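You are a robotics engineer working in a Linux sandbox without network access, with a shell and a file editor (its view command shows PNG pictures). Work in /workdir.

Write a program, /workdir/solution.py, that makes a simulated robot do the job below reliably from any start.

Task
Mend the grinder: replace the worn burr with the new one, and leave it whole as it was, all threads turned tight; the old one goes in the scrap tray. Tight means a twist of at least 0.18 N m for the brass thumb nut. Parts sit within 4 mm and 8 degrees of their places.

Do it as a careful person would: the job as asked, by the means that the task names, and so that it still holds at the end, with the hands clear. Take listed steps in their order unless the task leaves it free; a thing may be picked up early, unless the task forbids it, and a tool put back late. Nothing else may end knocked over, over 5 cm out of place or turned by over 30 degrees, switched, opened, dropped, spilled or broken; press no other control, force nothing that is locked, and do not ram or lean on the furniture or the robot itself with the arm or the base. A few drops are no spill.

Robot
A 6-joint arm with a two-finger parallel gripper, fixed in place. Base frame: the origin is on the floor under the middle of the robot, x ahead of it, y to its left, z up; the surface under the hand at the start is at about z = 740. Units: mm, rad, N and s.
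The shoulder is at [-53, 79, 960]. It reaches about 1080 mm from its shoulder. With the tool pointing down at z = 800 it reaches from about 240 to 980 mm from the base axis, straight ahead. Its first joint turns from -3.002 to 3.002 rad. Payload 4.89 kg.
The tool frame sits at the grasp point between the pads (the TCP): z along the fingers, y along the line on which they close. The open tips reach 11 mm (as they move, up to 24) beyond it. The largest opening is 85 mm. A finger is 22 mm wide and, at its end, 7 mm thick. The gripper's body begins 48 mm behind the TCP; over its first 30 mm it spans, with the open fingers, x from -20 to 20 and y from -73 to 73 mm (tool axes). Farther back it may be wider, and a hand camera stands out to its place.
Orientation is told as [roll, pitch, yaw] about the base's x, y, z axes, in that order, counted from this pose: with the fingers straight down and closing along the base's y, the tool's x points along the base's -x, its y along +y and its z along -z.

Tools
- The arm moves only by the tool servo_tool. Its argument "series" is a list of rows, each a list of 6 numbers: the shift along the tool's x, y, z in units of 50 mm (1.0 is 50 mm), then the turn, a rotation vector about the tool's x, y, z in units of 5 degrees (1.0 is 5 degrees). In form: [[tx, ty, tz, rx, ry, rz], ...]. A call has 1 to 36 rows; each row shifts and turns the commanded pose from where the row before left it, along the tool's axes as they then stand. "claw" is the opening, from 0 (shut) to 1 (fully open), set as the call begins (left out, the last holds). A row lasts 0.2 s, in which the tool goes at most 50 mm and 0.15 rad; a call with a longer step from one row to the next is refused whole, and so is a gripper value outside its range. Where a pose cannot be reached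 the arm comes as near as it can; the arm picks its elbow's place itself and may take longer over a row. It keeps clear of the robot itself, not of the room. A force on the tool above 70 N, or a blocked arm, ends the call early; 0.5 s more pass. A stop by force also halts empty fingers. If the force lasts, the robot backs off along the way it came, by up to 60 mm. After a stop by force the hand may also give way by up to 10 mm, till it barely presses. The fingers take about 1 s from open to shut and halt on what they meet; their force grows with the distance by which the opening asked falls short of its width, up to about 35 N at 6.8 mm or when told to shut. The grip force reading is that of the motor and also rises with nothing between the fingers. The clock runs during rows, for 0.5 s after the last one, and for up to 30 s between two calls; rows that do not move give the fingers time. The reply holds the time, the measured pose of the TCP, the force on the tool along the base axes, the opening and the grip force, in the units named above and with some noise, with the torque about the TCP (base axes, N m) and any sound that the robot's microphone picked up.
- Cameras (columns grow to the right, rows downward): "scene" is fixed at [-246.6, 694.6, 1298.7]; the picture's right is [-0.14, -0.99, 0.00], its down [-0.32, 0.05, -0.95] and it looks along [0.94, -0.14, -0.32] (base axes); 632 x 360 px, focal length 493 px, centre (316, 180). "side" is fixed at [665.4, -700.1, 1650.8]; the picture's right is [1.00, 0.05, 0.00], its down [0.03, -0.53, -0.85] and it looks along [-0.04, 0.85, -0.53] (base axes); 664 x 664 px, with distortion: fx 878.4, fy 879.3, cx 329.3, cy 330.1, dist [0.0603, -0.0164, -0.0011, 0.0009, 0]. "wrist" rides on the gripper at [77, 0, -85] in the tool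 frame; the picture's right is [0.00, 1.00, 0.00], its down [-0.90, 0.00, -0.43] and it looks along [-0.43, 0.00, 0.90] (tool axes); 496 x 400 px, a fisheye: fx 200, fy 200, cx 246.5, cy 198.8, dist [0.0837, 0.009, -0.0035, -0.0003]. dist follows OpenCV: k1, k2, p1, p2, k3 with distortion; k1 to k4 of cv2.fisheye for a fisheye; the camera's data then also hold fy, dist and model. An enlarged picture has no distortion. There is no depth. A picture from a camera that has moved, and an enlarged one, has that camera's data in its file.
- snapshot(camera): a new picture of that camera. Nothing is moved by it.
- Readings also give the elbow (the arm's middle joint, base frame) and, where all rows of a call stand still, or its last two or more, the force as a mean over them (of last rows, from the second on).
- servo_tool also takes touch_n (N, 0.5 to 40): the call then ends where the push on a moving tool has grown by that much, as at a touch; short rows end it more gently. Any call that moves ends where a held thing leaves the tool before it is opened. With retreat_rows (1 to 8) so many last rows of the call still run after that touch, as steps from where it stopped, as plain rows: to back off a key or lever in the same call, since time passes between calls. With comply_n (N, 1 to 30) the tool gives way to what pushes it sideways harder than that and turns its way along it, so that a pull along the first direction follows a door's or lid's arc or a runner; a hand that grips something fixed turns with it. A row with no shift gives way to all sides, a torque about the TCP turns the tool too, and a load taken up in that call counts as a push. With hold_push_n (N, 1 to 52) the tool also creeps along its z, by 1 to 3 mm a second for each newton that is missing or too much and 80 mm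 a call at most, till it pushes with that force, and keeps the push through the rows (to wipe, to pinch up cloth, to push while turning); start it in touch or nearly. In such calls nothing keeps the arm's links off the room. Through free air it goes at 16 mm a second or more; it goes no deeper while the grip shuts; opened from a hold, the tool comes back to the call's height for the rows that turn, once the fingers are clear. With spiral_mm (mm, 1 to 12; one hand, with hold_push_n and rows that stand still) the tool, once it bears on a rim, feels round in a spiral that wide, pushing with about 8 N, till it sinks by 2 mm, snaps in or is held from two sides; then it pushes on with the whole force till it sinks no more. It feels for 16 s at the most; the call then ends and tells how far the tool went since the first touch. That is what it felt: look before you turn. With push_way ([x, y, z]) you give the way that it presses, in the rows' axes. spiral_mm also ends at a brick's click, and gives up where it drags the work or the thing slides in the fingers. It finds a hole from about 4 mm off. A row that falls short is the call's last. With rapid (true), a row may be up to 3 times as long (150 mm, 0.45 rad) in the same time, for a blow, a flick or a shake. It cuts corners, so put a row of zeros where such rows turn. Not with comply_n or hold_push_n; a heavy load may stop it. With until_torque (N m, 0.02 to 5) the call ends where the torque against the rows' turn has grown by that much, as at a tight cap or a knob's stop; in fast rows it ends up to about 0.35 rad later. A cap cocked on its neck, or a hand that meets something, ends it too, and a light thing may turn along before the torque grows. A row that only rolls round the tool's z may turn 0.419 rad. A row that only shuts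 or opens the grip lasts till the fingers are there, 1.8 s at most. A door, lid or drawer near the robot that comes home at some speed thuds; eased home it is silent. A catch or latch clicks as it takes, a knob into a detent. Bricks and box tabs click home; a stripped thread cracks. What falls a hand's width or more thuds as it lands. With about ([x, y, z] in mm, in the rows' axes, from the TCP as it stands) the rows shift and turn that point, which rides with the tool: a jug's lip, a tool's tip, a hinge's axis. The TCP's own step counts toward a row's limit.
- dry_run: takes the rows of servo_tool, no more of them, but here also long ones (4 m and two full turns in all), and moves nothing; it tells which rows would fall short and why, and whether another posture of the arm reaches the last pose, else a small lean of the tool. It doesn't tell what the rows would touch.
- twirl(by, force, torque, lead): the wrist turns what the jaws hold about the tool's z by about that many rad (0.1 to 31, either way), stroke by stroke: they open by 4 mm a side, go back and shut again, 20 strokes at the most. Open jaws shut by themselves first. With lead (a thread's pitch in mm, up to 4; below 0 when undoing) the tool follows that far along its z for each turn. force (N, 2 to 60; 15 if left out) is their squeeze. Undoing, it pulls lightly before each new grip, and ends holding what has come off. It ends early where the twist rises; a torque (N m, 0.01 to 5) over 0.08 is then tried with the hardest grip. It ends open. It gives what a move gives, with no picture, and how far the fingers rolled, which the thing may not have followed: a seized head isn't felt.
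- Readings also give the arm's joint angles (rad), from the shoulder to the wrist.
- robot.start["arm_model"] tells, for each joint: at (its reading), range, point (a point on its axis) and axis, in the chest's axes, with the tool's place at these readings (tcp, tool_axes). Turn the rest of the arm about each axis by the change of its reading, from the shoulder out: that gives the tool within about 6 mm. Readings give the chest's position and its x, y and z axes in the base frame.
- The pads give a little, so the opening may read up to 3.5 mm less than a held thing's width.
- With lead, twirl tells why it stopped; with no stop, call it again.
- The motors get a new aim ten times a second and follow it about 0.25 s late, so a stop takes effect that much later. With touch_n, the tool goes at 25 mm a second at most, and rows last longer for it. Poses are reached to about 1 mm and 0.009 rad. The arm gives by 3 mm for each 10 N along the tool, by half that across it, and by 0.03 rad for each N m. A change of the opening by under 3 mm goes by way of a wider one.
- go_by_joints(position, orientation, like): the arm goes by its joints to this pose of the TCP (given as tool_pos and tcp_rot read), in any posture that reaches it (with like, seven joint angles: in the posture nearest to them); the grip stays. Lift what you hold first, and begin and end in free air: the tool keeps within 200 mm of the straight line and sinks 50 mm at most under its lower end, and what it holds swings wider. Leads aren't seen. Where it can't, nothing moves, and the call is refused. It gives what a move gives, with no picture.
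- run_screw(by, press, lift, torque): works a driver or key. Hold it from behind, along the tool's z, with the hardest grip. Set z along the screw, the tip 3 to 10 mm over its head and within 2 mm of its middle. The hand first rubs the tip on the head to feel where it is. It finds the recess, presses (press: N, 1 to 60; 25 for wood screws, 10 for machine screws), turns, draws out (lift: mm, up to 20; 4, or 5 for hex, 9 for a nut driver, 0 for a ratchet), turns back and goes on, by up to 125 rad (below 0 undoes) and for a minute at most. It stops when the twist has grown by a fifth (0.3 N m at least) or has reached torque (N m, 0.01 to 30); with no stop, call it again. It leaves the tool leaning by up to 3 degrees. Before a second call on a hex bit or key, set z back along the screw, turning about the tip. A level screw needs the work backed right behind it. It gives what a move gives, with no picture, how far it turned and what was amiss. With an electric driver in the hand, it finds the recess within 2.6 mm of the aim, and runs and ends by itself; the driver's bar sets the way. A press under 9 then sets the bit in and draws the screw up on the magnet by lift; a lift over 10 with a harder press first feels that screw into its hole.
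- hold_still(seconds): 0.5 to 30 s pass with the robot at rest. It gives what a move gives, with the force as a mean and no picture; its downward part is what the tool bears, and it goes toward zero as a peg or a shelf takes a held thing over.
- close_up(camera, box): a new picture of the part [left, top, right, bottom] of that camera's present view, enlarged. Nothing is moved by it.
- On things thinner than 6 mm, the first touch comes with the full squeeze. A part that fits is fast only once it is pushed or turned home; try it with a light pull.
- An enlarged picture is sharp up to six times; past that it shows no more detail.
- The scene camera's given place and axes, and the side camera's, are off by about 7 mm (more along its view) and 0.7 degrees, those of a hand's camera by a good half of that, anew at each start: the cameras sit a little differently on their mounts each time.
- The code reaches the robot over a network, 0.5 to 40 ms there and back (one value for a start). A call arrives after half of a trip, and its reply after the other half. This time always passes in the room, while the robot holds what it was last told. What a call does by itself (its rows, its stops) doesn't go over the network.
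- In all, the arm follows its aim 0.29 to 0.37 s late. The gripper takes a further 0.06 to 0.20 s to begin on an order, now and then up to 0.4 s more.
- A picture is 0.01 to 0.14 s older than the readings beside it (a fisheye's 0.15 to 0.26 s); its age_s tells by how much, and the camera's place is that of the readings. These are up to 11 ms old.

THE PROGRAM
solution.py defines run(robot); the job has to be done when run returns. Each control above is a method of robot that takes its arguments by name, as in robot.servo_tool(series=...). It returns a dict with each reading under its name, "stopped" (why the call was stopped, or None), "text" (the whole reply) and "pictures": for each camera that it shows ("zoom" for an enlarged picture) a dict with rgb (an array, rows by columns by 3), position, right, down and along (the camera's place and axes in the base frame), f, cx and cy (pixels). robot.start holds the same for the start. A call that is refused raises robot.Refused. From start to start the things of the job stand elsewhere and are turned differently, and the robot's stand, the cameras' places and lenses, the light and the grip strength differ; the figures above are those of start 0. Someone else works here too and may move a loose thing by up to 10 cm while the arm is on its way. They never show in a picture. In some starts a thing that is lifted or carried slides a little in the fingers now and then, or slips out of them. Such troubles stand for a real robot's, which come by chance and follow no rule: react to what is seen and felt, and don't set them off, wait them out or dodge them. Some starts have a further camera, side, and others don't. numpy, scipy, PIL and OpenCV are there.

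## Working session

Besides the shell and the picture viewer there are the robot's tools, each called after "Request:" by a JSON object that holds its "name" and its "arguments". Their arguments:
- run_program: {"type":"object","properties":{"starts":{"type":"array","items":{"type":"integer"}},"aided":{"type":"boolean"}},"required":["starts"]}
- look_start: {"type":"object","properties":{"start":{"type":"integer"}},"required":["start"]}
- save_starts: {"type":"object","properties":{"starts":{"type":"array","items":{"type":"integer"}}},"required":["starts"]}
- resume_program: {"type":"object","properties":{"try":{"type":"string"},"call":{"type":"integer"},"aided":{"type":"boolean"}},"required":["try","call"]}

Start 0 reads:
time_s: 0.0
tool_pos: [236.6, 487.5, 1168.6]
tcp_rot: [0.0, 0.0, 0.0]
contact_force: [-0.1, -0.2, -0.1]
ft_torque: [0.02, 0.03, 0.02]
width: 85.2
grasp_force: 0.0
joint angles: [0.962, 0.023, 0.0, 1.482, 1.504, 1.571, 0.962]
elbow: [56.2, 13.1, 1384.8]
chest position: [0.1, 0.0, 959.9]
chest axes: [[1.0, 0.0, 0.0], [0.0, 1.0, 0.0], [0.0, 0.0, 1.0]]
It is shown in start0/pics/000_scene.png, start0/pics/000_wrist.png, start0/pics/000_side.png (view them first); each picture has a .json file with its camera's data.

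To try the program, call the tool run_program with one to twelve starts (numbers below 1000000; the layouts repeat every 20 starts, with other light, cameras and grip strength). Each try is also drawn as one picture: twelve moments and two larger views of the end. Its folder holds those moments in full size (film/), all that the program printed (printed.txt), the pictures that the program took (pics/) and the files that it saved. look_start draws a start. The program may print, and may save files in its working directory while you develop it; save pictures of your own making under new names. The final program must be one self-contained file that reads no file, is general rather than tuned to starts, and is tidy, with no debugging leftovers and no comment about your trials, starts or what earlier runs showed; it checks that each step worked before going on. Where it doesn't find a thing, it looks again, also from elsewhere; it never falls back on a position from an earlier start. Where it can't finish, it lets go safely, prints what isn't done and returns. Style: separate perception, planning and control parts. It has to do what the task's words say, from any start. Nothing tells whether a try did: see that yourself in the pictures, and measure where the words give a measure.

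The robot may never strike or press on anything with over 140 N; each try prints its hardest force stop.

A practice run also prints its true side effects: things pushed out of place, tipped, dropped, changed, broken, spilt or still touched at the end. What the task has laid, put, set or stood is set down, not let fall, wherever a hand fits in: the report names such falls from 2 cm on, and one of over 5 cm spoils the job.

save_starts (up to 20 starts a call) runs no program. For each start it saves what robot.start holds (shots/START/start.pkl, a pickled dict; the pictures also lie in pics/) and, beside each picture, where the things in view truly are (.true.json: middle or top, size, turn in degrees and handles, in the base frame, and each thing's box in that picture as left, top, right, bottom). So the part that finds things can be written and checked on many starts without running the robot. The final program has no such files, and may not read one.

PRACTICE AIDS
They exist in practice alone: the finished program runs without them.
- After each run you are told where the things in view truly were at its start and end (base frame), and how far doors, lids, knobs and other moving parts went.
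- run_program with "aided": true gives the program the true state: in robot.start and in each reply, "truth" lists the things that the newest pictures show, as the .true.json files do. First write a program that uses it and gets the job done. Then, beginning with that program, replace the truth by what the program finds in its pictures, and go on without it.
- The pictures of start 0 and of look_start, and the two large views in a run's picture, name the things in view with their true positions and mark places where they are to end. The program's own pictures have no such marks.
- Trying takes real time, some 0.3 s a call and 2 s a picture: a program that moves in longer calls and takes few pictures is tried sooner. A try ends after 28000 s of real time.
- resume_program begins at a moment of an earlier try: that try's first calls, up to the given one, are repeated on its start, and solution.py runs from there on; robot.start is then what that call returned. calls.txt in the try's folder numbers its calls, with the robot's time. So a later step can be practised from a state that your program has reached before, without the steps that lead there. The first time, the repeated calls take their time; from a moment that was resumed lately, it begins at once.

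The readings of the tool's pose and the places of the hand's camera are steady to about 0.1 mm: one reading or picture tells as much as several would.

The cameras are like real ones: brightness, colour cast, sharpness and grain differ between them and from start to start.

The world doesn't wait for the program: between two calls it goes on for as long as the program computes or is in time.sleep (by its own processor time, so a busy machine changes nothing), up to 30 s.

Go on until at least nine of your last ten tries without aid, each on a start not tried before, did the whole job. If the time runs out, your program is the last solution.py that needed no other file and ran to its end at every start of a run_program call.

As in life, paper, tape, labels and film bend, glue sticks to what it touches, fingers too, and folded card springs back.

```bash
cd /workdir; ls -laR . | head -50; cat start0/pics/*.json; nproc; free -g; python3 -V
```

```text
.:
total 16
drwxr-xr-x  4 agent agent 4096 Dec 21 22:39 .
drwxr-xr-x 22 root  root  4096 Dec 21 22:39 ..
drwxr-xr-x  2 agent agent 4096 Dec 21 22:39 pics
drwxr-xr-x  3 agent agent 4096 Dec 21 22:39 start0

./pics:
total 8
drwxr-xr-x 2 agent agent 4096 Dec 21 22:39 .
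drwxr-xr-x 4 agent agent 4096 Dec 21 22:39 ..

./start0:
total 12
drwxr-xr-x 3 agent agent 4096 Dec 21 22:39 .
drwxr-xr-x 4 agent agent 4096 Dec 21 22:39 ..
drwxr-xr-x 2 agent agent 4096 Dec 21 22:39 pics

./start0/pics:
total 980
drwxr-xr-x 2 agent agent   4096 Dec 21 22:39 .
drwxr-xr-x 3 agent agent   4096 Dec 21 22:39 ..
-rw-r--r-- 1 agent agent    198 Jan  1  1970 000_scene.json
-rw-r--r-- 1 agent agent 290430 Jan  1  1970 000_scene.png
-rw-r--r-- 1 agent agent    273 Jan  1  1970 000_side.json
-rw-r--r-- 1 agent agent 452534 Jan  1  1970 000_side.png
-rw-r--r-- 1 agent agent    271 Jan  1  1970 000_wrist.json
-rw-r--r-- 1 agent agent 234346 Jan  1  1970 000_wrist.png
{"position": [-246.6, 694.6, 1298.7], "right": [-0.1449, -0.9894, 0.0], "down": [-0.3173, 0.0465, -0.9472], "along": [0.9372, -0.1373, -0.3206], "f": 493.3, "cx": 316.0, "cy": 180.0, "age_s": 0.072}{"position": [665.4, -700.1, 1650.8], "right": [0.9987, 0.0501, 0.0], "down": [0.0266, -0.5301, -0.8475], "along": [-0.0425, 0.8464, -0.5308], "f": 878.4, "cx": 329.3, "cy": 330.1, "fy": 879.3, "dist": [0.0603, -0.0164, -0.0011, 0.0009, 0], "model": "radial", "age_s": 0.1}{"position": [160.1, 486.8, 1253.0], "right": [0.0009, 1.0, -0.0001], "down": [0.9029, -0.0007, 0.4299], "along": [0.4299, -0.0005, -0.9029], "f": 200.0, "cx": 246.5, "cy": 198.8, "fy": 200.0, "dist": [0.0837, 0.009, -0.0035, -0.0003], "model": "fisheye", "age_s": 0.202}2
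               total        used        free      shared  buff/cache   available
Mem:               3           0           3           0           0           3
Swap:              0           0           0
Python 3.13.15
```

View /workdir/start0/pics/000_scene.png

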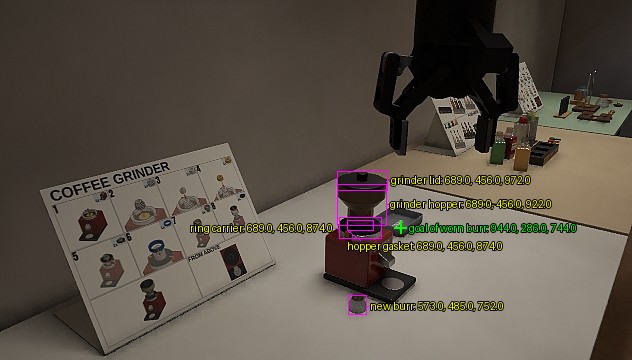

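View /workdir/start0/pics/000_wrist.png

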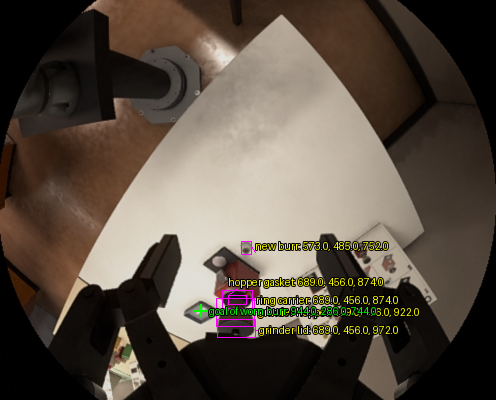

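View /workdir/start0/pics/000_side.png

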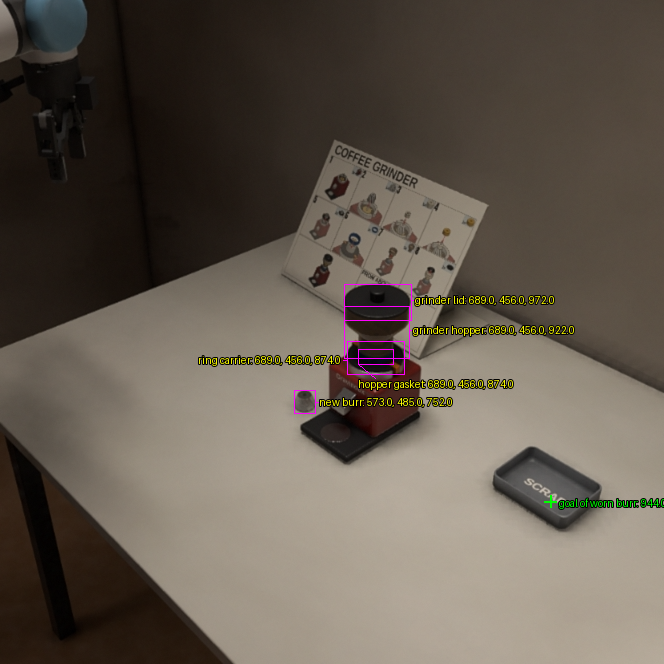

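Request:
{"name": "save_starts", "arguments": {"starts": [0,1,2,3,4,5,6,7,8,9,10,11,12,13,14,15,16,17,18,19]}}

```text
shots/0: start.pkl, pics/000_scene.true.json, pics/000_wrist.true.json, pics/000_side.true.json
shots/1: start.pkl, pics/000_scene.true.json, pics/000_wrist.true.json, pics/000_side.true.json
shots/2: start.pkl, pics/000_scene.true.json, pics/000_wrist.true.json, pics/000_side.true.json
shots/3: start.pkl, pics/000_scene.true.json, pics/000_wrist.true.json, pics/000_side.true.json
shots/4: start.pkl, pics/000_scene.true.json, pics/000_wrist.true.json, pics/000_side.true.json
shots/5: start.pkl, pics/000_scene.true.json, pics/000_wrist.true.json, pics/000_side.true.json
shots/6: start.pkl, pics/000_scene.true.json, pics/000_wrist.true.json, pics/000_side.true.json
shots/7: start.pkl, pics/000_scene.true.json, pics/000_wrist.true.json, pics/000_side.true.json
shots/8: start.pkl, pics/000_scene.true.json, pics/000_wrist.true.json, pics/000_side.true.json
shots/9: start.pkl, pics/000_scene.true.json, pics/000_wrist.true.json, pics/000_side.true.json
shots/10: start.pkl, pics/000_scene.true.json, pics/000_wrist.true.json, pics/000_side.true.json
shots/11: start.pkl, pics/000_scene.true.json, pics/000_wrist.true.json, pics/000_side.true.json
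shots/12: start.pkl, pics/000_scene.true.json, pics/000_wrist.true.json, pics/000_side.true.json
shots/13: start.pkl, pics/000_scene.true.json, pics/000_wrist.true.json, pics/000_side.true.json
shots/14: start.pkl, pics/000_scene.true.json, pics/000_wrist.true.json, pics/000_side.true.json
shots/15: start.pkl, pics/000_scene.true.json, pics/000_wrist.true.json, pics/000_side.true.json
shots/16: start.pkl, pics/000_scene.true.json, pics/000_wrist.true.json, pics/000_side.true.json
shots/17: start.pkl, pics/000_scene.true.json, pics/000_wrist.true.json, pics/000_side.true.json
shots/18: start.pkl, pics/000_scene.true.json, pics/000_wrist.true.json, pics/000_side.true.json
shots/19: start.pkl, pics/000_scene.true.json, pics/000_wrist.true.json, pics/000_side.true.json
```

```bash
cd /workdir; ls -R shots | head -40; cat shots/0/pics/*.true.json; python3 -c "
import pickle
d=pickle.load(open('shots/0/start.pkl','rb'))
for k,v in d.items():
    if k=='pictures':
        for c,p in v.items(): print(c,{a:(b if a!='rgb' else b.shape) for a,b in p.items()})
    else: print(k,repr(v))
"
```

```text
shots:
0
1
10
11
12
13
14
15
16
17
18
19
2
3
4
5
6
7
8
9

shots/0:
pics
start.pkl

shots/0/pics:
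000_scene.json
000_scene.png
000_scene.true.json
000_side.json
000_side.png
000_side.true.json
000_wrist.json
000_wrist.png
000_wrist.true.json

shots/1:
pics
start.pkl
{"time_s": 0.0, "things": [{"name": "new burr", "centre": [573.0, 485.0, 752.0], "size": [36.0, 34.0, 24.0], "yaw": -158.0, "tilt": 0, "foot_top_z": [740.0, 764.0], "box": [348, 295, 366, 314]}, {"name": "ring carrier", "centre": [689.0, 456.0, 874.0], "size": [100.0, 90.0, 35.0], "yaw": -45.0, "tilt": 0, "foot_top_z": [857.0, 892.0], "box": [339, 217, 381, 238]}, {"name": "hopper gasket", "centre": [689.0, 456.0, 874.0], "size": [56.0, 55.0, 11.0], "yaw": -45.0, "tilt": 0, "foot_top_z": [869.0, 880.0], "box": [347, 220, 373, 230]}, {"name": "grinder hopper", "centre": [689.0, 456.0, 922.0], "size": [100.0, 98.0, 85.0], "yaw": -45.0, "tilt": 0, "foot_top_z": [880.0, 965.0], "box": [337, 184, 386, 225]}, {"name": "grinder lid", "centre": [689.0, 456.0, 972.0], "size": [102.0, 102.0, 28.0], "yaw": -45.0, "tilt": 0, "foot_top_z": [958.0, 986.0], "box": [337, 171, 387, 190]}, {"name": "scrap tray", "top": [944.0, 286.0, 744.0], "size": [124.0, 94.0], "yaw": -45.0}]}{"time_s": 0.0, "things": [{"name": "new burr", "centre": [573.0, 485.0, 752.0], "size": [36.0, 34.0, 24.0], "yaw": -158.0, "tilt": 0, "foot_top_z": [740.0, 764.0], "box": [294, 390, 315, 413]}, {"name": "ring carrier", "centre": [689.0, 456.0, 874.0], "size": [100.0, 90.0, 35.0], "yaw": -45.0, "tilt": 0, "foot_top_z": [857.0, 892.0], "box": [347, 341, 404, 374]}, {"name": "hopper gasket", "centre": [689.0, 456.0, 874.0], "size": [56.0, 55.0, 11.0], "yaw": -45.0, "tilt": 0, "foot_top_z": [869.0, 880.0], "box": [358, 349, 393, 364]}, {"name": "grinder hopper", "centre": [689.0, 456.0, 922.0], "size": [100.0, 98.0, 85.0], "yaw": -45.0, "tilt": 0, "foot_top_z":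 [880.0, 965.0], "box": [344, 306, 409, 358]}, {"name": "grinder lid", "centre": [689.0, 456.0, 972.0], "size": [102.0, 102.0, 28.0], "yaw": -45.0, "tilt": 0, "foot_top_z": [958.0, 986.0], "box": [344, 284, 411, 320]}, {"name": "scrap tray", "top": [944.0, 286.0, 744.0], "size": [124.0, 94.0], "yaw": -45.0}]}{"time_s": 0.0, "things": [{"name": "new burr", "centre": [573.0, 485.0, 752.0], "size": [36.0, 34.0, 24.0], "yaw": -158.0, "tilt": 0, "foot_top_z": [740.0, 764.0], "box": [241, 241, 251, 254]}, {"name": "ring carrier", "centre": [689.0, 456.0, 874.0], "size": [100.0, 90.0, 35.0], "yaw": -45.0, "tilt": 0, "foot_top_z": [857.0, 892.0], "box": [222, 290, 252, 308]}, {"name": "hopper gasket", "centre": [689.0, 456.0, 874.0], "size": [56.0, 55.0, 11.0], "yaw": -45.0, "tilt": 0, "foot_top_z": [869.0, 880.0], "box": [228, 295, 246, 304]}, {"name": "grinder hopper", "centre": [689.0, 456.0, 922.0], "size": [100.0, 98.0, 85.0], "yaw": -45.0, "tilt": 0, "foot_top_z": [880.0, 965.0], "box": [216, 298, 254, 326]}, {"name": "grinder lid", "centre": [689.0, 456.0, 972.0], "size": [102.0, 102.0, 28.0], "yaw": -45.0, "tilt": 0, "foot_top_z": [958.0, 986.0], "box": [217, 319, 255, 337]}, {"name": "scrap tray", "top": [944.0, 286.0, 744.0], "size": [124.0, 94.0], "yaw": -45.0}]}stopped None
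text 'time_s: 0.0\ntool_pos: [236.6, 487.5, 1168.6]\ntcp_rot: [0.0, 0.0, 0.0]\ncontact_force: [-0.1, -0.2, -0.1]\nft_torque: [0.02, 0.03, 0.02]\nwidth: 85.2\ngrasp_force: 0.0\njoint angles: [0.962, 0.023, 0.0, 1.482, 1.504, 1.571, 0.962]\nelbow: [56.2, 13.1, 1384.8]\nchest position: [0.1, 0.0, 959.9]\nchest axes: [[1.0, 0.0, 0.0], [0.0, 1.0, 0.0], [0.0, 0.0, 1.0]]'
time_s 0.0
tool_pos [236.6, 487.5, 1168.6]
tcp_rot [0.0, 0.0, 0.0]
contact_force [-0.1, -0.2, -0.1]
ft_torque [0.02, 0.03, 0.02]
width 85.2
grasp_force 0.0
joint angles [0.962, 0.023, 0.0, 1.482, 1.504, 1.571, 0.962]
elbow [56.2, 13.1, 1384.8]
chest position [0.1, 0.0, 959.9]
chest axes [[1.0, 0.0, 0.0], [0.0, 1.0, 0.0], [0.0, 0.0, 1.0]]
scene {'position': array([-246.6,  694.6, 1298.7]), 'right': array([-0.1449, -0.9894,  0.    ]), 'down': array([-0.3173,  0.0465, -0.9472]), 'along': array([ 0.9372, -0.1373, -0.3206]), 'f': 493.3, 'cx': 316.0, 'cy': 180.0, 'age_s': 0.072, 'rgb': (360, 632, 3)}
wrist {'position': array([ 160.1,  486.8, 1253. ]), 'right': array([ 9.e-04,  1.e+00, -1.e-04]), 'down': array([ 9.029e-01, -7.000e-04,  4.299e-01]), 'along': array([ 4.299e-01, -5.000e-04, -9.029e-01]), 'f': 200.0, 'cx': 246.5, 'cy': 198.8, 'fy': 200.0, 'dist': array([ 0.0837,  0.009 , -0.0035, -0.0003]), 'model': 'fisheye', 'age_s': 0.202, 'rgb': (400, 496, 3)}
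side {'position': array([ 665.4, -700.1, 1650.8]), 'right': array([0.9987, 0.0501, 0.    ]), 'down': array([ 0.0266, -0.5301, -0.8475]), 'along': array([-0.0425,  0.8464, -0.5308]), 'f': 878.4, 'cx': 329.3, 'cy': 330.1, 'fy': 879.3, 'dist': array([ 0.0603, -0.0164, -0.0011,  0.0009,  0.    ]), 'model': 'radial', 'age_s': 0.1, 'rgb': (664, 664, 3)}
arm_model {'at': [0.96203, 0.02286, 0.0, 1.48213, 1.50482, 1.5708, 0.96203], 'range': [[-2.96706, 2.96706], [-1.65806, 1.95477], [0.0, 0.0], [0.03491, 2.86234], [-1.15192, 4.76475], [-2.96706, 2.96706], [-3.05433, 3.05433]], 'point': [[60.0, 0.0, 0.0], [-53.2, 78.9, 0.0], [-53.2, 78.9, 0.0], [59.8, 12.0, 424.9], [283.5, 332.8, 450.7], [179.3, 405.5, 450.7], [236.5, 487.5, 350.7]], 'axis': [[0.0, 0.0, 1.0], [-0.8203, 0.5719, 0.0], [0.0, 0.0, 0.0], [-0.8203, 0.5719, 0.0], [0.8203, -0.5719, 0.0], [-0.5719, -0.8203, 0.0], [0.0, 0.0, -1.0]], 'slides': [False, False, False, False, False, False, False], 'tcp': [236.5, 487.5, 208.7], 'tool_axes': [[-1.0, 0.0, 0.0], [0.0, 1.0, 0.0], [0.0, 0.0, -1.0]]}
```

```bash
cd /workdir; python3 -c "
import pickle,json,glob
import numpy as np
from PIL import Image
ims=[]
for s in range(20):
    d=pickle.load(open(f'shots/{s}/start.pkl','rb'))
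    print(s,d['tool_pos'],d['tcp_rot'],d['joint angles'],d['chest position'],list(d['pictures']), d['pictures']['scene']['position'], d['pictures']['side']['position'], d['pictures']['wrist']['f'])
    seen={}
    for f in sorted(glob.glob(f'shots/{s}/pics/*.true.json')):
        for t in json.load(open(f))['things']: seen[t['name']]=t
    for t in seen.values(): print('    ',t['name'],t.get('centre',t.get('top')),t['size'],t['yaw'],t.get('foot_top_z'))
for cam,n in (('scene',4),('side',5),('wrist',5)):
    ims=[pickle.load(open(f'shots/{s}/start.pkl','rb'))['pictures'][cam]['rgb'] for s in range(20)]
    ims=[np.array(Image.fromarray(i).resize((ims[0].shape[1]*3//4,ims[0].shape[0]*3//4))) for i in ims]
    Image.fromarray(np.vstack([np.hstack(ims[i:i+n]) for i in range(0,20,n)])).save(f'/tmp/all_{cam}.png')
"
```

```text
0 [236.6, 487.5, 1168.6] [0.0, 0.0, 0.0] [0.962, 0.023, 0.0, 1.482, 1.504, 1.571, 0.962] [0.1, 0.0, 959.9] ['scene', 'wrist', 'side'] [-246.6  694.6 1298.7] [ 665.4 -700.1 1650.8] 200.0
     new burr [573.0, 485.0, 752.0] [36.0, 34.0, 24.0] -158.0 [740.0, 764.0]
     ring carrier [689.0, 456.0, 874.0] [100.0, 90.0, 35.0] -45.0 [857.0, 892.0]
     hopper gasket [689.0, 456.0, 874.0] [56.0, 55.0, 11.0] -45.0 [869.0, 880.0]
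     grinder hopper [689.0, 456.0, 922.0] [100.0, 98.0, 85.0] -45.0 [880.0, 965.0]
     grinder lid [689.0, 456.0, 972.0] [102.0, 102.0, 28.0] -45.0 [958.0, 986.0]
     scrap tray [944.0, 286.0, 744.0] [124.0, 94.0] -45.0 None
1 [262.8, 352.4, 1229.8] [0.0, 0.0, 0.0] [0.712, -0.227, 0.0, 1.546, 1.318, 1.571, 0.712] [0.1, 0.0, 960.1] ['scene', 'wrist', 'side'] [-317.6   99.2 1184.1] [1180.1 -473.4 1675.3] 200.0
     new burr [403.0, 489.0, 752.0] [36.0, 34.0, 24.0] -35.0 [740.0, 764.0]
     ring carrier [583.0, 421.0, 874.0] [100.0, 90.0, 35.0] -45.0 [857.0, 892.0]
     hopper gasket [583.0, 421.0, 874.0] [56.0, 55.0, 11.0] -45.0 [869.0, 880.0]
     grinder hopper [583.0, 421.0, 922.0] [100.0, 98.0, 85.0] -45.0 [880.0, 965.0]
     grinder lid [583.0, 421.0, 972.0] [102.0, 102.0, 28.0] -45.0 [958.0, 986.0]
     scrap tray [838.0, 251.0, 744.0] [124.0, 94.0] -45.0 None
2 [313.2, -355.9, 1219.7] [0.0, 0.0, 0.0] [-1.264, -0.159, 0.0, 1.52, 1.36, 1.571, -1.264] [0.1, -0.0, 960.0] ['scene', 'wrist', 'side'] [ 143.4  769.4 1245.6] [ 242.2 -136.9 1870.3] 200.0
     new burr [770.0, 105.0, 752.0] [36.0, 34.0, 24.0] 81.0 [740.0, 764.0]
     ring carrier [660.0, -15.0, 874.0] [100.0, 90.0, 35.0] -90.0 [857.0, 892.0]
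     hopper gasket [660.0, -15.0, 874.0] [56.0, 55.0, 11.0] -90.0 [869.0, 880.0]
     grinder hopper [660.0, -15.0, 922.0] [100.0, 98.0, 85.0] -90.0 [880.0, 965.0]
     grinder lid [660.0, -15.0, 972.0] [102.0, 102.0, 28.0] -90.0 [958.0, 986.0]
     scrap tray [720.0, -315.0, 744.0] [124.0, 94.0] -90.0 None
3 [190.6, 434.5, 1205.0] [0.0, 0.0, 0.0] [0.979, -0.126, 0.0, 1.529, 1.403, 1.571, 0.979] [0.1, 0.0, 960.1] ['scene', 'wrist', 'side'] [-274.5  462.1 1284.4] [ 895.  -699.8 1703.8] 200.0
     new burr [594.0, 451.0, 752.0] [36.0, 34.0, 24.0] 86.0 [740.0, 764.0]
     ring carrier [654.0, 350.0, 874.0] [100.0, 90.0, 35.0] -45.0 [857.0, 892.0]
     hopper gasket [654.0, 350.0, 874.0] [56.0, 55.0, 11.0] -45.0 [869.0, 880.0]
     grinder hopper [654.0, 350.0, 922.0] [100.0, 98.0, 85.0] -45.0 [880.0, 965.0]
     grinder lid [654.0, 350.0, 972.0] [102.0, 102.0, 28.0] -45.0 [958.0, 986.0]
     scrap tray [909.0, 180.0, 744.0] [124.0, 94.0] -45.0 None
4 [214.2, 423.2, 1218.0] [0.0, 0.0, 0.0] [0.92, -0.127, 0.0, 1.496, 1.368, 1.571, 0.92] [-0.0, -0.1, 959.8] ['scene', 'wrist', 'side'] [ 755.2 -551.3 1275.8] [ 282.   108.2 1947.7] 200.0
     new burr [472.0, 385.0, 752.0] [36.0, 34.0, 24.0] -171.0 [740.0, 764.0]
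     ring carrier [654.0, 421.0, 874.0] [100.0, 90.0, 35.0] -45.0 [857.0, 892.0]
     hopper gasket [654.0, 421.0, 874.0] [56.0, 55.0, 11.0] -45.0 [869.0, 880.0]
     grinder hopper [654.0, 421.0, 922.0] [100.0, 98.0, 85.0] -45.0 [880.0, 965.0]
     grinder lid [654.0, 421.0, 972.0] [102.0, 102.0, 28.0] -45.0 [958.0, 986.0]
     scrap tray [909.0, 251.0, 744.0] [124.0, 94.0] -45.0 None
5 [338.1, 190.4, 1228.0] [0.0, 0.0, 0.0] [0.192, -0.398, 0.0, 1.662, 1.265, 1.571, 0.192] [0.2, 0.0, 960.0] ['scene', 'wrist', 'side'] [1077.4  453.2 1226.9] [ -84.9  238.2 1863.6] 200.0
     new burr [-13.0, 498.0, 752.0] [36.0, 34.0, 24.0] 72.0 [740.0, 764.0]
     ring carrier [165.0, 660.0, 874.0] [100.0, 90.0, 35.0] 0.0 [857.0, 892.0]
     hopper gasket [165.0, 660.0, 874.0] [56.0, 55.0, 11.0] 0.0 [869.0, 880.0]
     grinder hopper [165.0, 660.0, 922.0] [100.0, 98.0, 85.0] 0.0 [880.0, 965.0]
     grinder lid [165.0, 660.0, 972.0] [102.0, 102.0, 28.0] 0.0 [958.0, 986.0]
     scrap tray [465.0, 720.0, 744.0] [124.0, 94.0] 0.0 None
6 [122.5, 553.7, 1165.1] [0.0, 0.0, 0.0] [1.215, 0.117, 0.0, 1.389, 1.506, 1.571, 1.215] [0.0, 0.1, 959.9] ['scene', 'wrist', 'side'] [ 405.  -480.6 1209. ] [-115.1  899.4 1572.6] 200.0
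     new burr [522.0, 527.0, 752.0] [36.0, 34.0, 24.0] -90.0 [740.0, 764.0]
     ring carrier [619.0, 456.0, 874.0] [100.0, 90.0, 35.0] -45.0 [857.0, 892.0]
     hopper gasket [619.0, 456.0, 874.0] [56.0, 55.0, 11.0] -45.0 [869.0, 880.0]
     grinder hopper [619.0, 456.0, 922.0] [100.0, 98.0, 85.0] -45.0 [880.0, 965.0]
     grinder lid [619.0, 456.0, 972.0] [102.0, 102.0, 28.0] -45.0 [958.0, 986.0]
     scrap tray [873.0, 287.0, 744.0] [124.0, 94.0] -45.0 None
7 [527.0, 190.3, 1144.5] [0.0, 0.0, 0.0] [0.117, -0.014, 0.0, 1.58, 1.566, 1.571, 0.117] [-0.1, -0.0, 959.9] ['scene', 'wrist', 'side'] [ 523.5 -518.  1318. ] [ 254.1  193.3 1944.5] 200.0
     new burr [274.0, 518.0, 752.0] [36.0, 34.0, 24.0] 108.0 [740.0, 764.0]
     ring carrier [619.0, 527.0, 874.0] [100.0, 90.0, 35.0] -45.0 [857.0, 892.0]
     hopper gasket [619.0, 527.0, 874.0] [56.0, 55.0, 11.0] -45.0 [869.0, 880.0]
     grinder hopper [619.0, 527.0, 922.0] [100.0, 98.0, 85.0] -45.0 [880.0, 965.0]
     grinder lid [619.0, 527.0, 972.0] [102.0, 102.0, 28.0] -45.0 [958.0, 986.0]
     scrap tray [873.0, 357.0, 744.0] [124.0, 94.0] -45.0 None
8 [379.6, 296.7, 1152.2] [0.0, 0.0, 0.001] [0.436, -0.182, 0.0, 1.71, 1.529, 1.571, 0.436] [-0.0, -0.0, 960.1] ['scene', 'wrist', 'side'] [ 734.7 -580.7 1377.2] [ 356.5 -213.8 2198.8] 200.0
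     new burr [516.0, 215.0, 752.0] [36.0, 34.0, 24.0] 1.0 [740.0, 764.0]
     ring carrier [654.0, 350.0, 874.0] [100.0, 90.0, 35.0] -45.0 [857.0, 892.0]
     hopper gasket [654.0, 350.0, 874.0] [56.0, 55.0, 11.0] -45.0 [869.0, 880.0]
     grinder hopper [654.0, 350.0, 922.0] [100.0, 98.0, 85.0] -45.0 [880.0, 965.0]
     grinder lid [654.0, 350.0, 972.0] [102.0, 102.0, 28.0] -45.0 [958.0, 986.0]
     scrap tray [909.0, 180.0, 744.0] [124.0, 94.0] -45.0 None
9 [473.1, 35.7, 1240.1] [0.0, 0.0, 0.002] [-0.243, -0.202, 0.0, 1.499, 1.299, 1.571, -0.244] [0.1, 0.1, 960.1] ['scene', 'wrist', 'side'] [-570.4  574.3 1371. ] [-523.3  742.1 1985.4] 200.0
     new burr [331.0, 313.0, 752.0] [36.0, 34.0, 24.0] 107.0 [740.0, 764.0]
     ring carrier [548.0, 456.0, 874.0] [100.0, 90.0, 35.0] -45.0 [857.0, 892.0]
     hopper gasket [548.0, 456.0, 874.0] [56.0, 55.0, 11.0] -45.0 [869.0, 880.0]
     grinder hopper [548.0, 456.0, 922.0] [100.0, 98.0, 85.0] -45.0 [880.0, 965.0]
     grinder lid [548.0, 456.0, 972.0] [102.0, 102.0, 28.0] -45.0 [958.0, 986.0]
     scrap tray [803.0, 287.0, 744.0] [124.0, 94.0] -45.0 None
10 [472.1, 285.2, 1155.7] [0.0, -0.002, 0.0] [0.335, -0.021, 0.0, 1.559, 1.539, 1.571, 0.335] [-0.0, 0.0, 960.1] ['scene', 'wrist', 'side'] [-487.1  281.2 1293.4] [1016.4 -556.8 1744.2] 200.0
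     new burr [292.0, 376.0, 752.0] [36.0, 34.0, 24.0] 147.0 [740.0, 764.0]
     ring carrier [548.0, 456.0, 874.0] [100.0, 90.0, 35.0] -45.0 [857.0, 892.0]
     hopper gasket [548.0, 456.0, 874.0] [56.0, 55.0, 11.0] -45.0 [869.0, 880.0]
     grinder hopper [548.0, 456.0, 922.0] [100.0, 98.0, 85.0] -45.0 [880.0, 965.0]
     grinder lid [548.0, 456.0, 972.0] [102.0, 102.0, 28.0] -45.0 [958.0, 986.0]
     scrap tray [803.0, 287.0, 744.0] [124.0, 94.0] -45.0 None
     coffee grinder [527.0, 435.0, 821.0] [112.0, 171.0, 161.0] -45.0 [740.0, 901.0]
11 [184.8, 525.7, 1171.1] [0.0, 0.0, 0.0] [1.087, 0.077, 0.0, 1.419, 1.496, 1.571, 1.087] [-0.1, -0.0, 960.1] ['scene', 'wrist', 'side'] [ 765.4 -429.9 1275.4] [ 138.8  353.2 1919.3] 200.0
     new burr [302.0, 560.0, 752.0] [36.0, 34.0, 24.0] 135.0 [740.0, 764.0]
     ring carrier [583.0, 491.0, 874.0] [100.0, 90.0, 35.0] -45.0 [857.0, 892.0]
     hopper gasket [583.0, 491.0, 874.0] [56.0, 55.0, 11.0] -45.0 [869.0, 880.0]
     grinder hopper [583.0, 491.0, 922.0] [100.0, 98.0, 85.0] -45.0 [880.0, 965.0]
     grinder lid [583.0, 491.0, 972.0] [102.0, 102.0, 28.0] -45.0 [958.0, 986.0]
     scrap tray [838.0, 322.0, 744.0] [124.0, 94.0] -45.0 None
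12 [471.7, -45.4, 1246.7] [0.0, 0.0, 0.0] [-0.44, -0.197, 0.0, 1.478, 1.281, 1.571, -0.44] [0.1, 0.0, 960.0] ['scene', 'wrist', 'side'] [-404.9  637.4 1304.9] [ 135.3  266.1 1879.3] 200.0
     new burr [619.0, 589.0, 752.0] [36.0, 34.0, 24.0] 97.0 [740.0, 764.0]
     ring carrier [548.0, 456.0, 874.0] [100.0, 90.0, 35.0] -45.0 [857.0, 892.0]
     hopper gasket [548.0, 456.0, 874.0] [56.0, 55.0, 11.0] -45.0 [869.0, 880.0]
     grinder hopper [548.0, 456.0, 922.0] [100.0, 98.0, 85.0] -45.0 [880.0, 965.0]
     grinder lid [548.0, 456.0, 972.0] [102.0, 102.0, 28.0] -45.0 [958.0, 986.0]
     scrap tray [803.0, 287.0, 744.0] [124.0, 94.0] -45.0 None
13 [500.9, 251.4, 1165.9] [0.0, 0.0, 0.0] [0.251, -0.003, 0.0, 1.517, 1.511, 1.571, 0.251] [0.0, 0.0, 960.0] ['scene', 'wrist', 'side'] [-280.6  894.  1166.3] [-258.9  966.  1899.2] 200.0
     new burr [742.0, 546.0, 752.0] [36.0, 34.0, 24.0] 80.0 [740.0, 764.0]
     ring carrier [654.0, 421.0, 874.0] [100.0, 90.0, 35.0] -45.0 [857.0, 892.0]
     hopper gasket [654.0, 421.0, 874.0] [56.0, 55.0, 11.0] -45.0 [869.0, 880.0]
     grinder hopper [654.0, 421.0, 922.0] [100.0, 98.0, 85.0] -45.0 [880.0, 965.0]
     grinder lid [654.0, 421.0, 972.0] [102.0, 102.0, 28.0] -45.0 [958.0, 986.0]
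     scrap tray [909.0, 251.0, 744.0] [124.0, 94.0] -45.0 None
     coffee grinder [633.0, 400.0, 821.0] [112.0, 171.0, 161.0] -45.0 [740.0, 901.0]
14 [397.9, -318.6, 1232.7] [0.0, 0.0, 0.0] [-1.049, -0.086, 0.0, 1.422, 1.335, 1.571, -1.049] [0.1, -0.0, 960.0] ['scene', 'wrist', 'side'] [ -20.4  661.  1360. ] [ 219.4 -104.9 1943.9] 200.0
     new burr [556.0, -47.0, 752.0] [36.0, 34.0, 24.0] -91.0 [740.0, 764.0]
     ring carrier [660.0, -165.0, 874.0] [100.0, 90.0, 35.0] -90.0 [857.0, 892.0]
     hopper gasket [660.0, -165.0, 874.0] [56.0, 55.0, 11.0] -90.0 [869.0, 880.0]
     grinder hopper [660.0, -165.0, 922.0] [100.0, 98.0, 85.0] -90.0 [880.0, 965.0]
     grinder lid [660.0, -165.0, 972.0] [102.0, 102.0, 28.0] -90.0 [958.0, 986.0]
     scrap tray [720.0, -465.0, 744.0] [124.0, 94.0] -90.0 None
15 [362.2, 306.3, 1237.7] [0.0, -0.002, 0.0] [0.475, -0.166, 0.0, 1.478, 1.314, 1.571, 0.475] [0.1, 0.2, 959.9] ['scene', 'wrist', 'side'] [-432.9  592.1 1406.5] [ 556.  -508.5 1533.7] 200.0
     new burr [449.0, 296.0, 752.0] [36.0, 34.0, 24.0] -35.0 [740.0, 764.0]
     ring carrier [619.0, 385.0, 874.0] [100.0, 90.0, 35.0] -45.0 [857.0, 892.0]
     hopper gasket [619.0, 385.0, 874.0] [56.0, 55.0, 11.0] -45.0 [869.0, 880.0]
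     grinder hopper [619.0, 385.0, 922.0] [100.0, 98.0, 85.0] -45.0 [880.0, 965.0]
     grinder lid [619.0, 385.0, 972.0] [102.0, 102.0, 28.0] -45.0 [958.0, 986.0]
     scrap tray [873.0, 216.0, 744.0] [124.0, 94.0] -45.0 None
16 [403.8, 325.9, 1242.9] [0.0, 0.0, 0.0] [0.471, -0.058, 0.0, 1.368, 1.311, 1.571, 0.471] [-0.1, -0.1, 960.2] ['scene', 'wrist', 'side'] [-405.3  374.4 1269.8] [ 693.5 -396.3 1698.8] 200.0
     new burr [406.0, 308.0, 752.0] [36.0, 34.0, 24.0] 119.0 [740.0, 764.0]
     ring carrier [689.0, 386.0, 874.0] [100.0, 90.0, 35.0] -45.0 [857.0, 892.0]
     hopper gasket [689.0, 386.0, 874.0] [56.0, 55.0, 11.0] -45.0 [869.0, 880.0]
     grinder hopper [689.0, 386.0, 922.0] [100.0, 98.0, 85.0] -45.0 [880.0, 965.0]
     grinder lid [689.0, 386.0, 972.0] [102.0, 102.0, 28.0] -45.0 [958.0, 986.0]
     scrap tray [944.0, 216.0, 744.0] [124.0, 94.0] -45.0 None
17 [55.4, 471.0, 1199.6] [0.0, 0.0, 0.0] [1.292, -0.086, 0.0, 1.506, 1.422, 1.571, 1.292] [-0.0, 0.2, 960.1] ['scene', 'wrist', 'side'] [-413.5  575.7 1329.6] [ 273.9   72.4 1888.3] 200.0
     new burr [292.0, 436.0, 752.0] [36.0, 34.0, 24.0] -58.0 [740.0, 764.0]
     ring carrier [583.0, 491.0, 874.0] [100.0, 90.0, 35.0] -45.0 [857.0, 892.0]
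     hopper gasket [583.0, 491.0, 874.0] [56.0, 55.0, 11.0] -45.0 [869.0, 880.0]
     grinder hopper [583.0, 491.0, 922.0] [100.0, 98.0, 85.0] -45.0 [880.0, 965.0]
     grinder lid [583.0, 491.0, 972.0] [102.0, 102.0, 28.0] -45.0 [958.0, 986.0]
     scrap tray [838.0, 322.0, 744.0] [124.0, 94.0] -45.0 None
18 [552.0, -97.7, 1205.5] [0.0, 0.0, 0.0] [-0.466, -0.009, 0.0, 1.419, 1.41, 1.571, -0.466] [-0.1, 0.0, 960.1] ['scene', 'wrist', 'side'] [ 292.  -779.4 1365.9] [ 253.5  789.5 1453.4] 200.0
     new burr [625.0, 288.0, 752.0] [36.0, 34.0, 24.0] -140.0 [740.0, 764.0]
     ring carrier [660.0, -15.0, 874.0] [100.0, 90.0, 35.0] -90.0 [857.0, 892.0]
     hopper gasket [660.0, -15.0, 874.0] [56.0, 55.0, 11.0] -90.0 [869.0, 880.0]
     grinder hopper [660.0, -15.0, 922.0] [100.0, 98.0, 85.0] -90.0 [880.0, 965.0]
     grinder lid [660.0, -15.0, 972.0] [102.0, 102.0, 28.0] -90.0 [958.0, 986.0]
     scrap tray [720.0, -315.0, 744.0] [124.0, 94.0] -90.0 None
     coffee grinder [631.0, -15.0, 821.0] [112.0, 171.0, 161.0] -90.0 [740.0, 901.0]
19 [553.5, 86.1, 1173.4] [0.0, 0.0, 0.0] [-0.098, -0.019, 0.0, 1.513, 1.494, 1.571, -0.098] [0.1, -0.1, 959.9] ['scene', 'wrist', 'side'] [ 641.2 -478.6 1279.6] [-541.6  641.1 1780.9] 200.0
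     new burr [516.0, 502.0, 752.0] [36.0, 34.0, 24.0] -21.0 [740.0, 764.0]
     ring carrier [619.0, 456.0, 874.0] [100.0, 90.0, 35.0] -45.0 [857.0, 892.0]
     hopper gasket [619.0, 456.0, 874.0] [56.0, 55.0, 11.0] -45.0 [869.0, 880.0]
     grinder hopper [619.0, 456.0, 922.0] [100.0, 98.0, 85.0] -45.0 [880.0, 965.0]
     grinder lid [619.0, 456.0, 972.0] [102.0, 102.0, 28.0] -45.0 [958.0, 986.0]
     scrap tray [873.0, 287.0, 744.0] [124.0, 94.0] -45.0 None
```

View /tmp/all_scene.png

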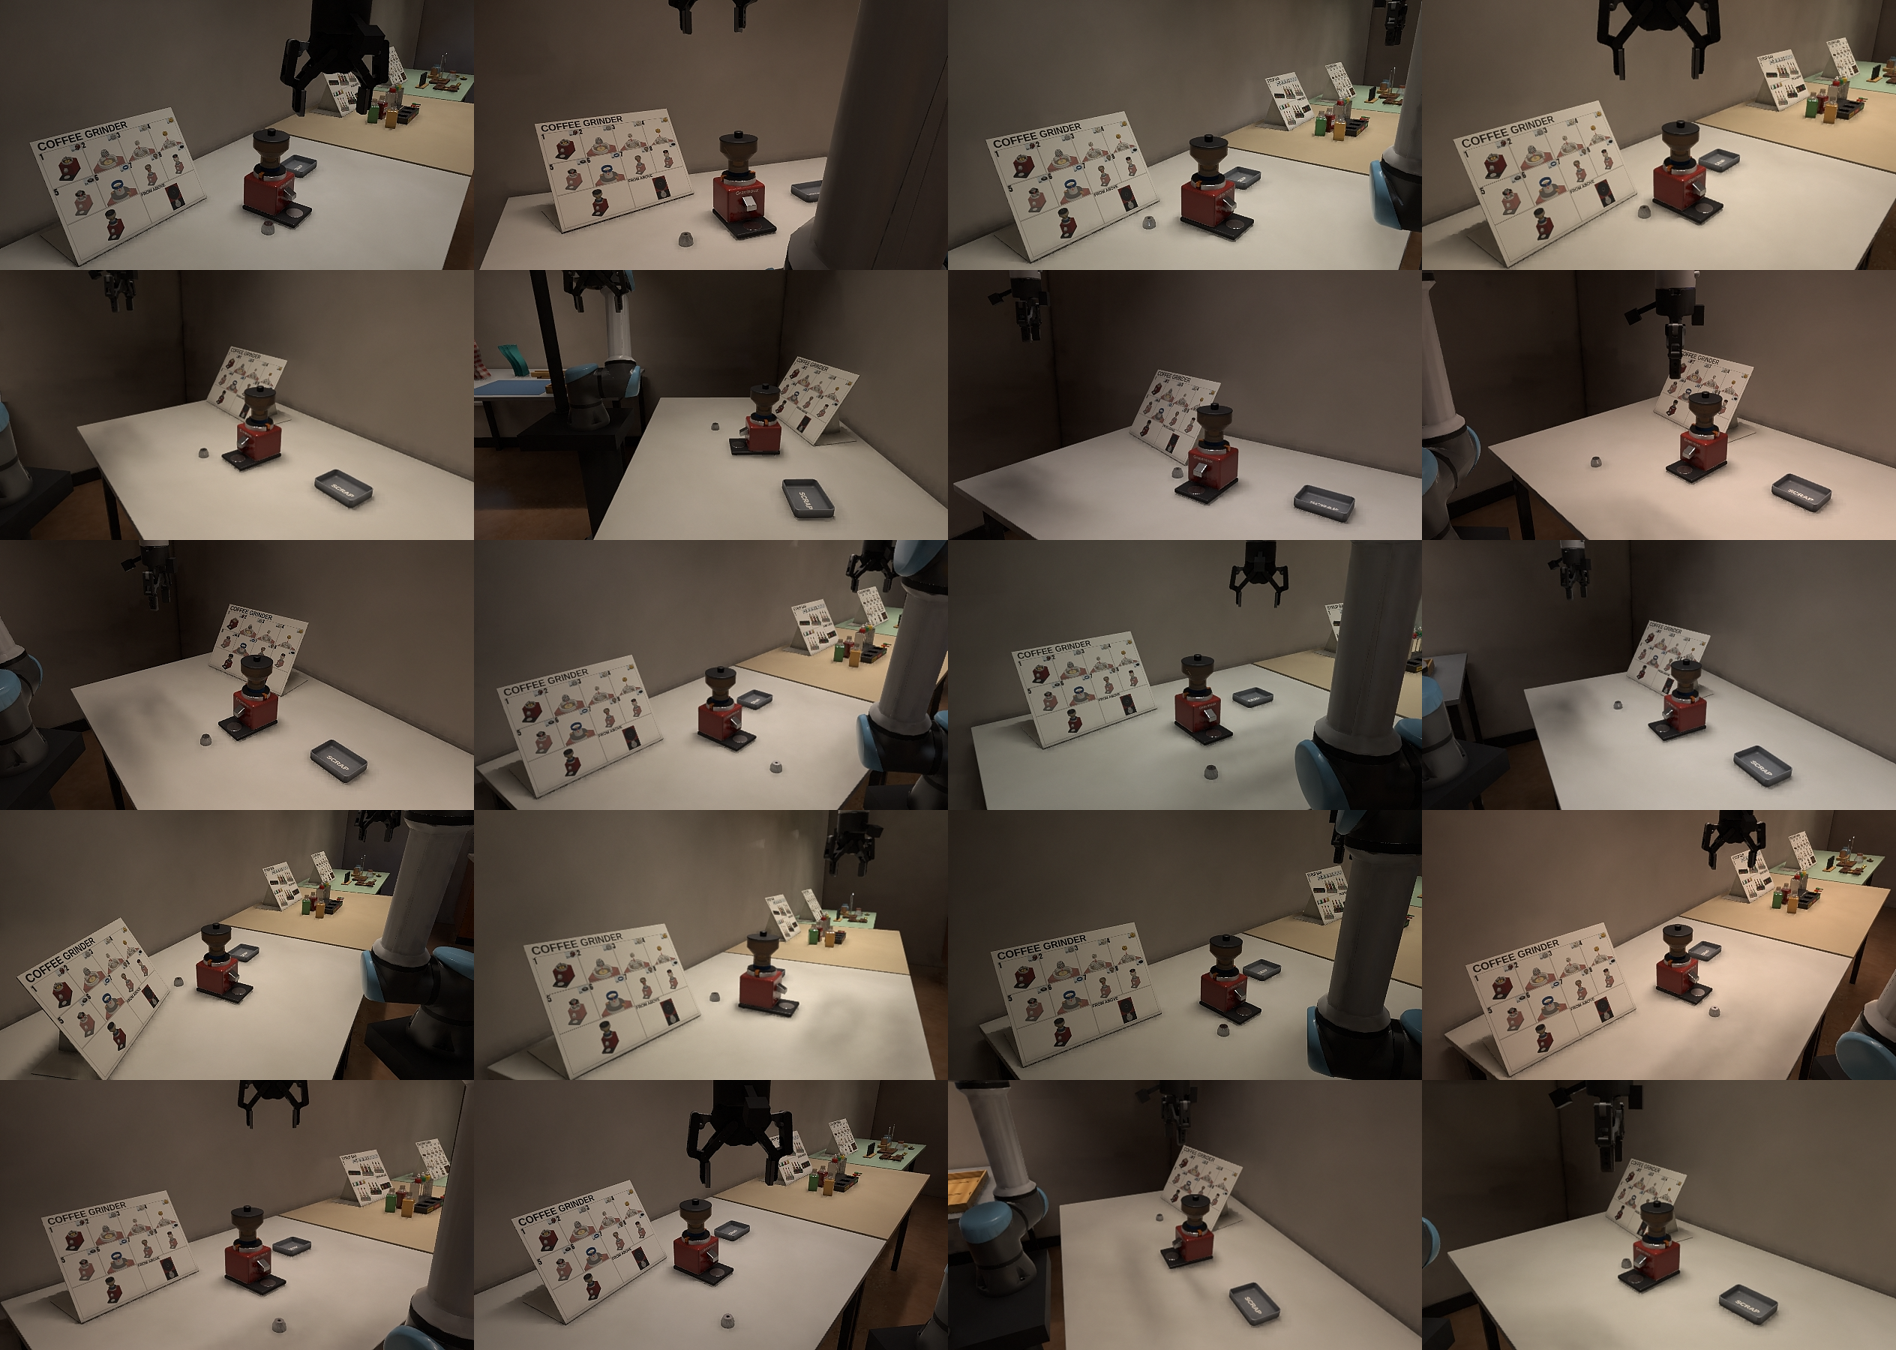

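View /tmp/all_wrist.png

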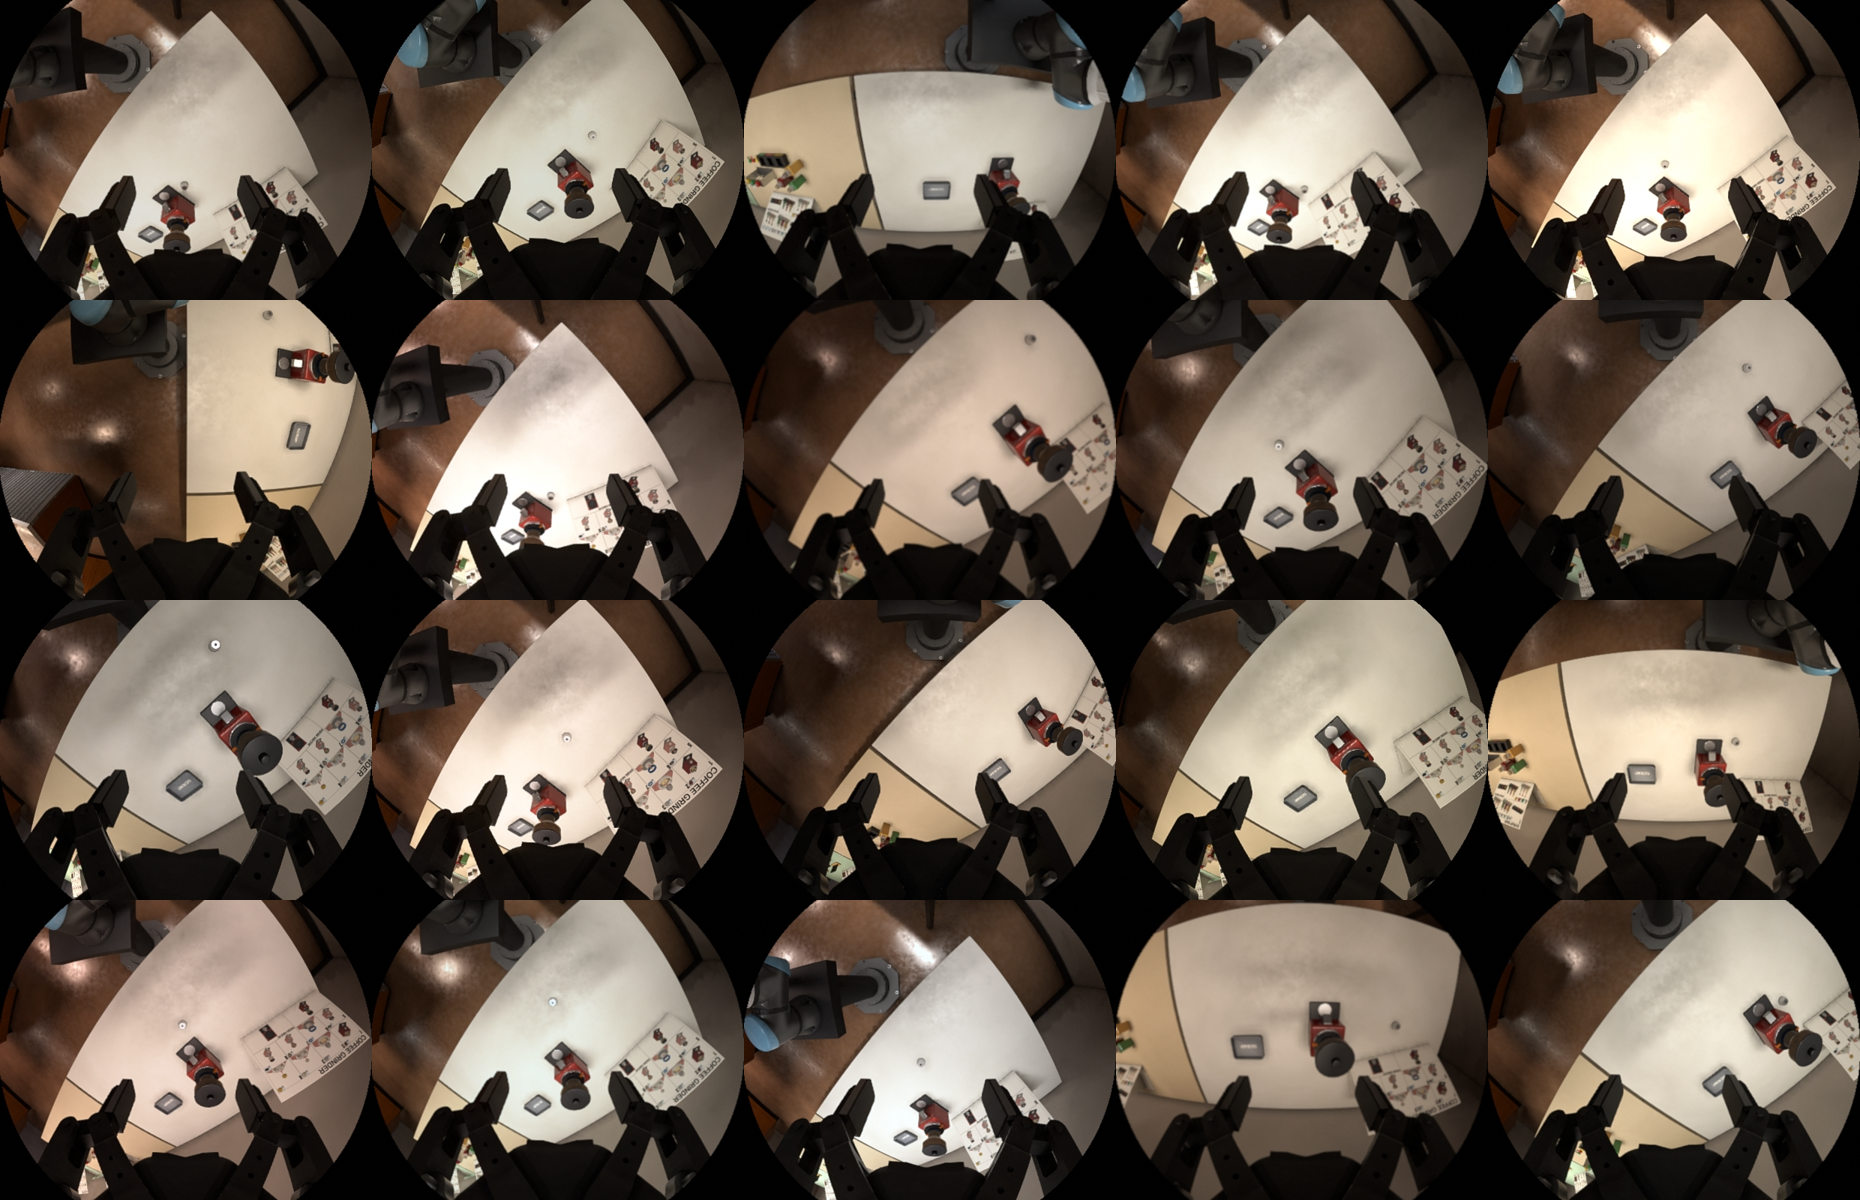

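```bash
cd /workdir; cat > solution.py <<'E'
def run(robot):
    for cam,box in [('scene',[70,135,300,320]),('scene',[80,155,190,250]),('scene',[170,145,285,240]),('scene',[90,215,290,315]),('scene',[290,165,410,325]),('scene',[265,300,305,340]),('scene',[315,195,385,255])]:
        r=robot.close_up(camera=cam,box=box)
        print(r['text'], {k:(v if k!='rgb' else v.shape) for k,v in r['pictures']['zoom'].items()})
E
```

```text
(no output)
```

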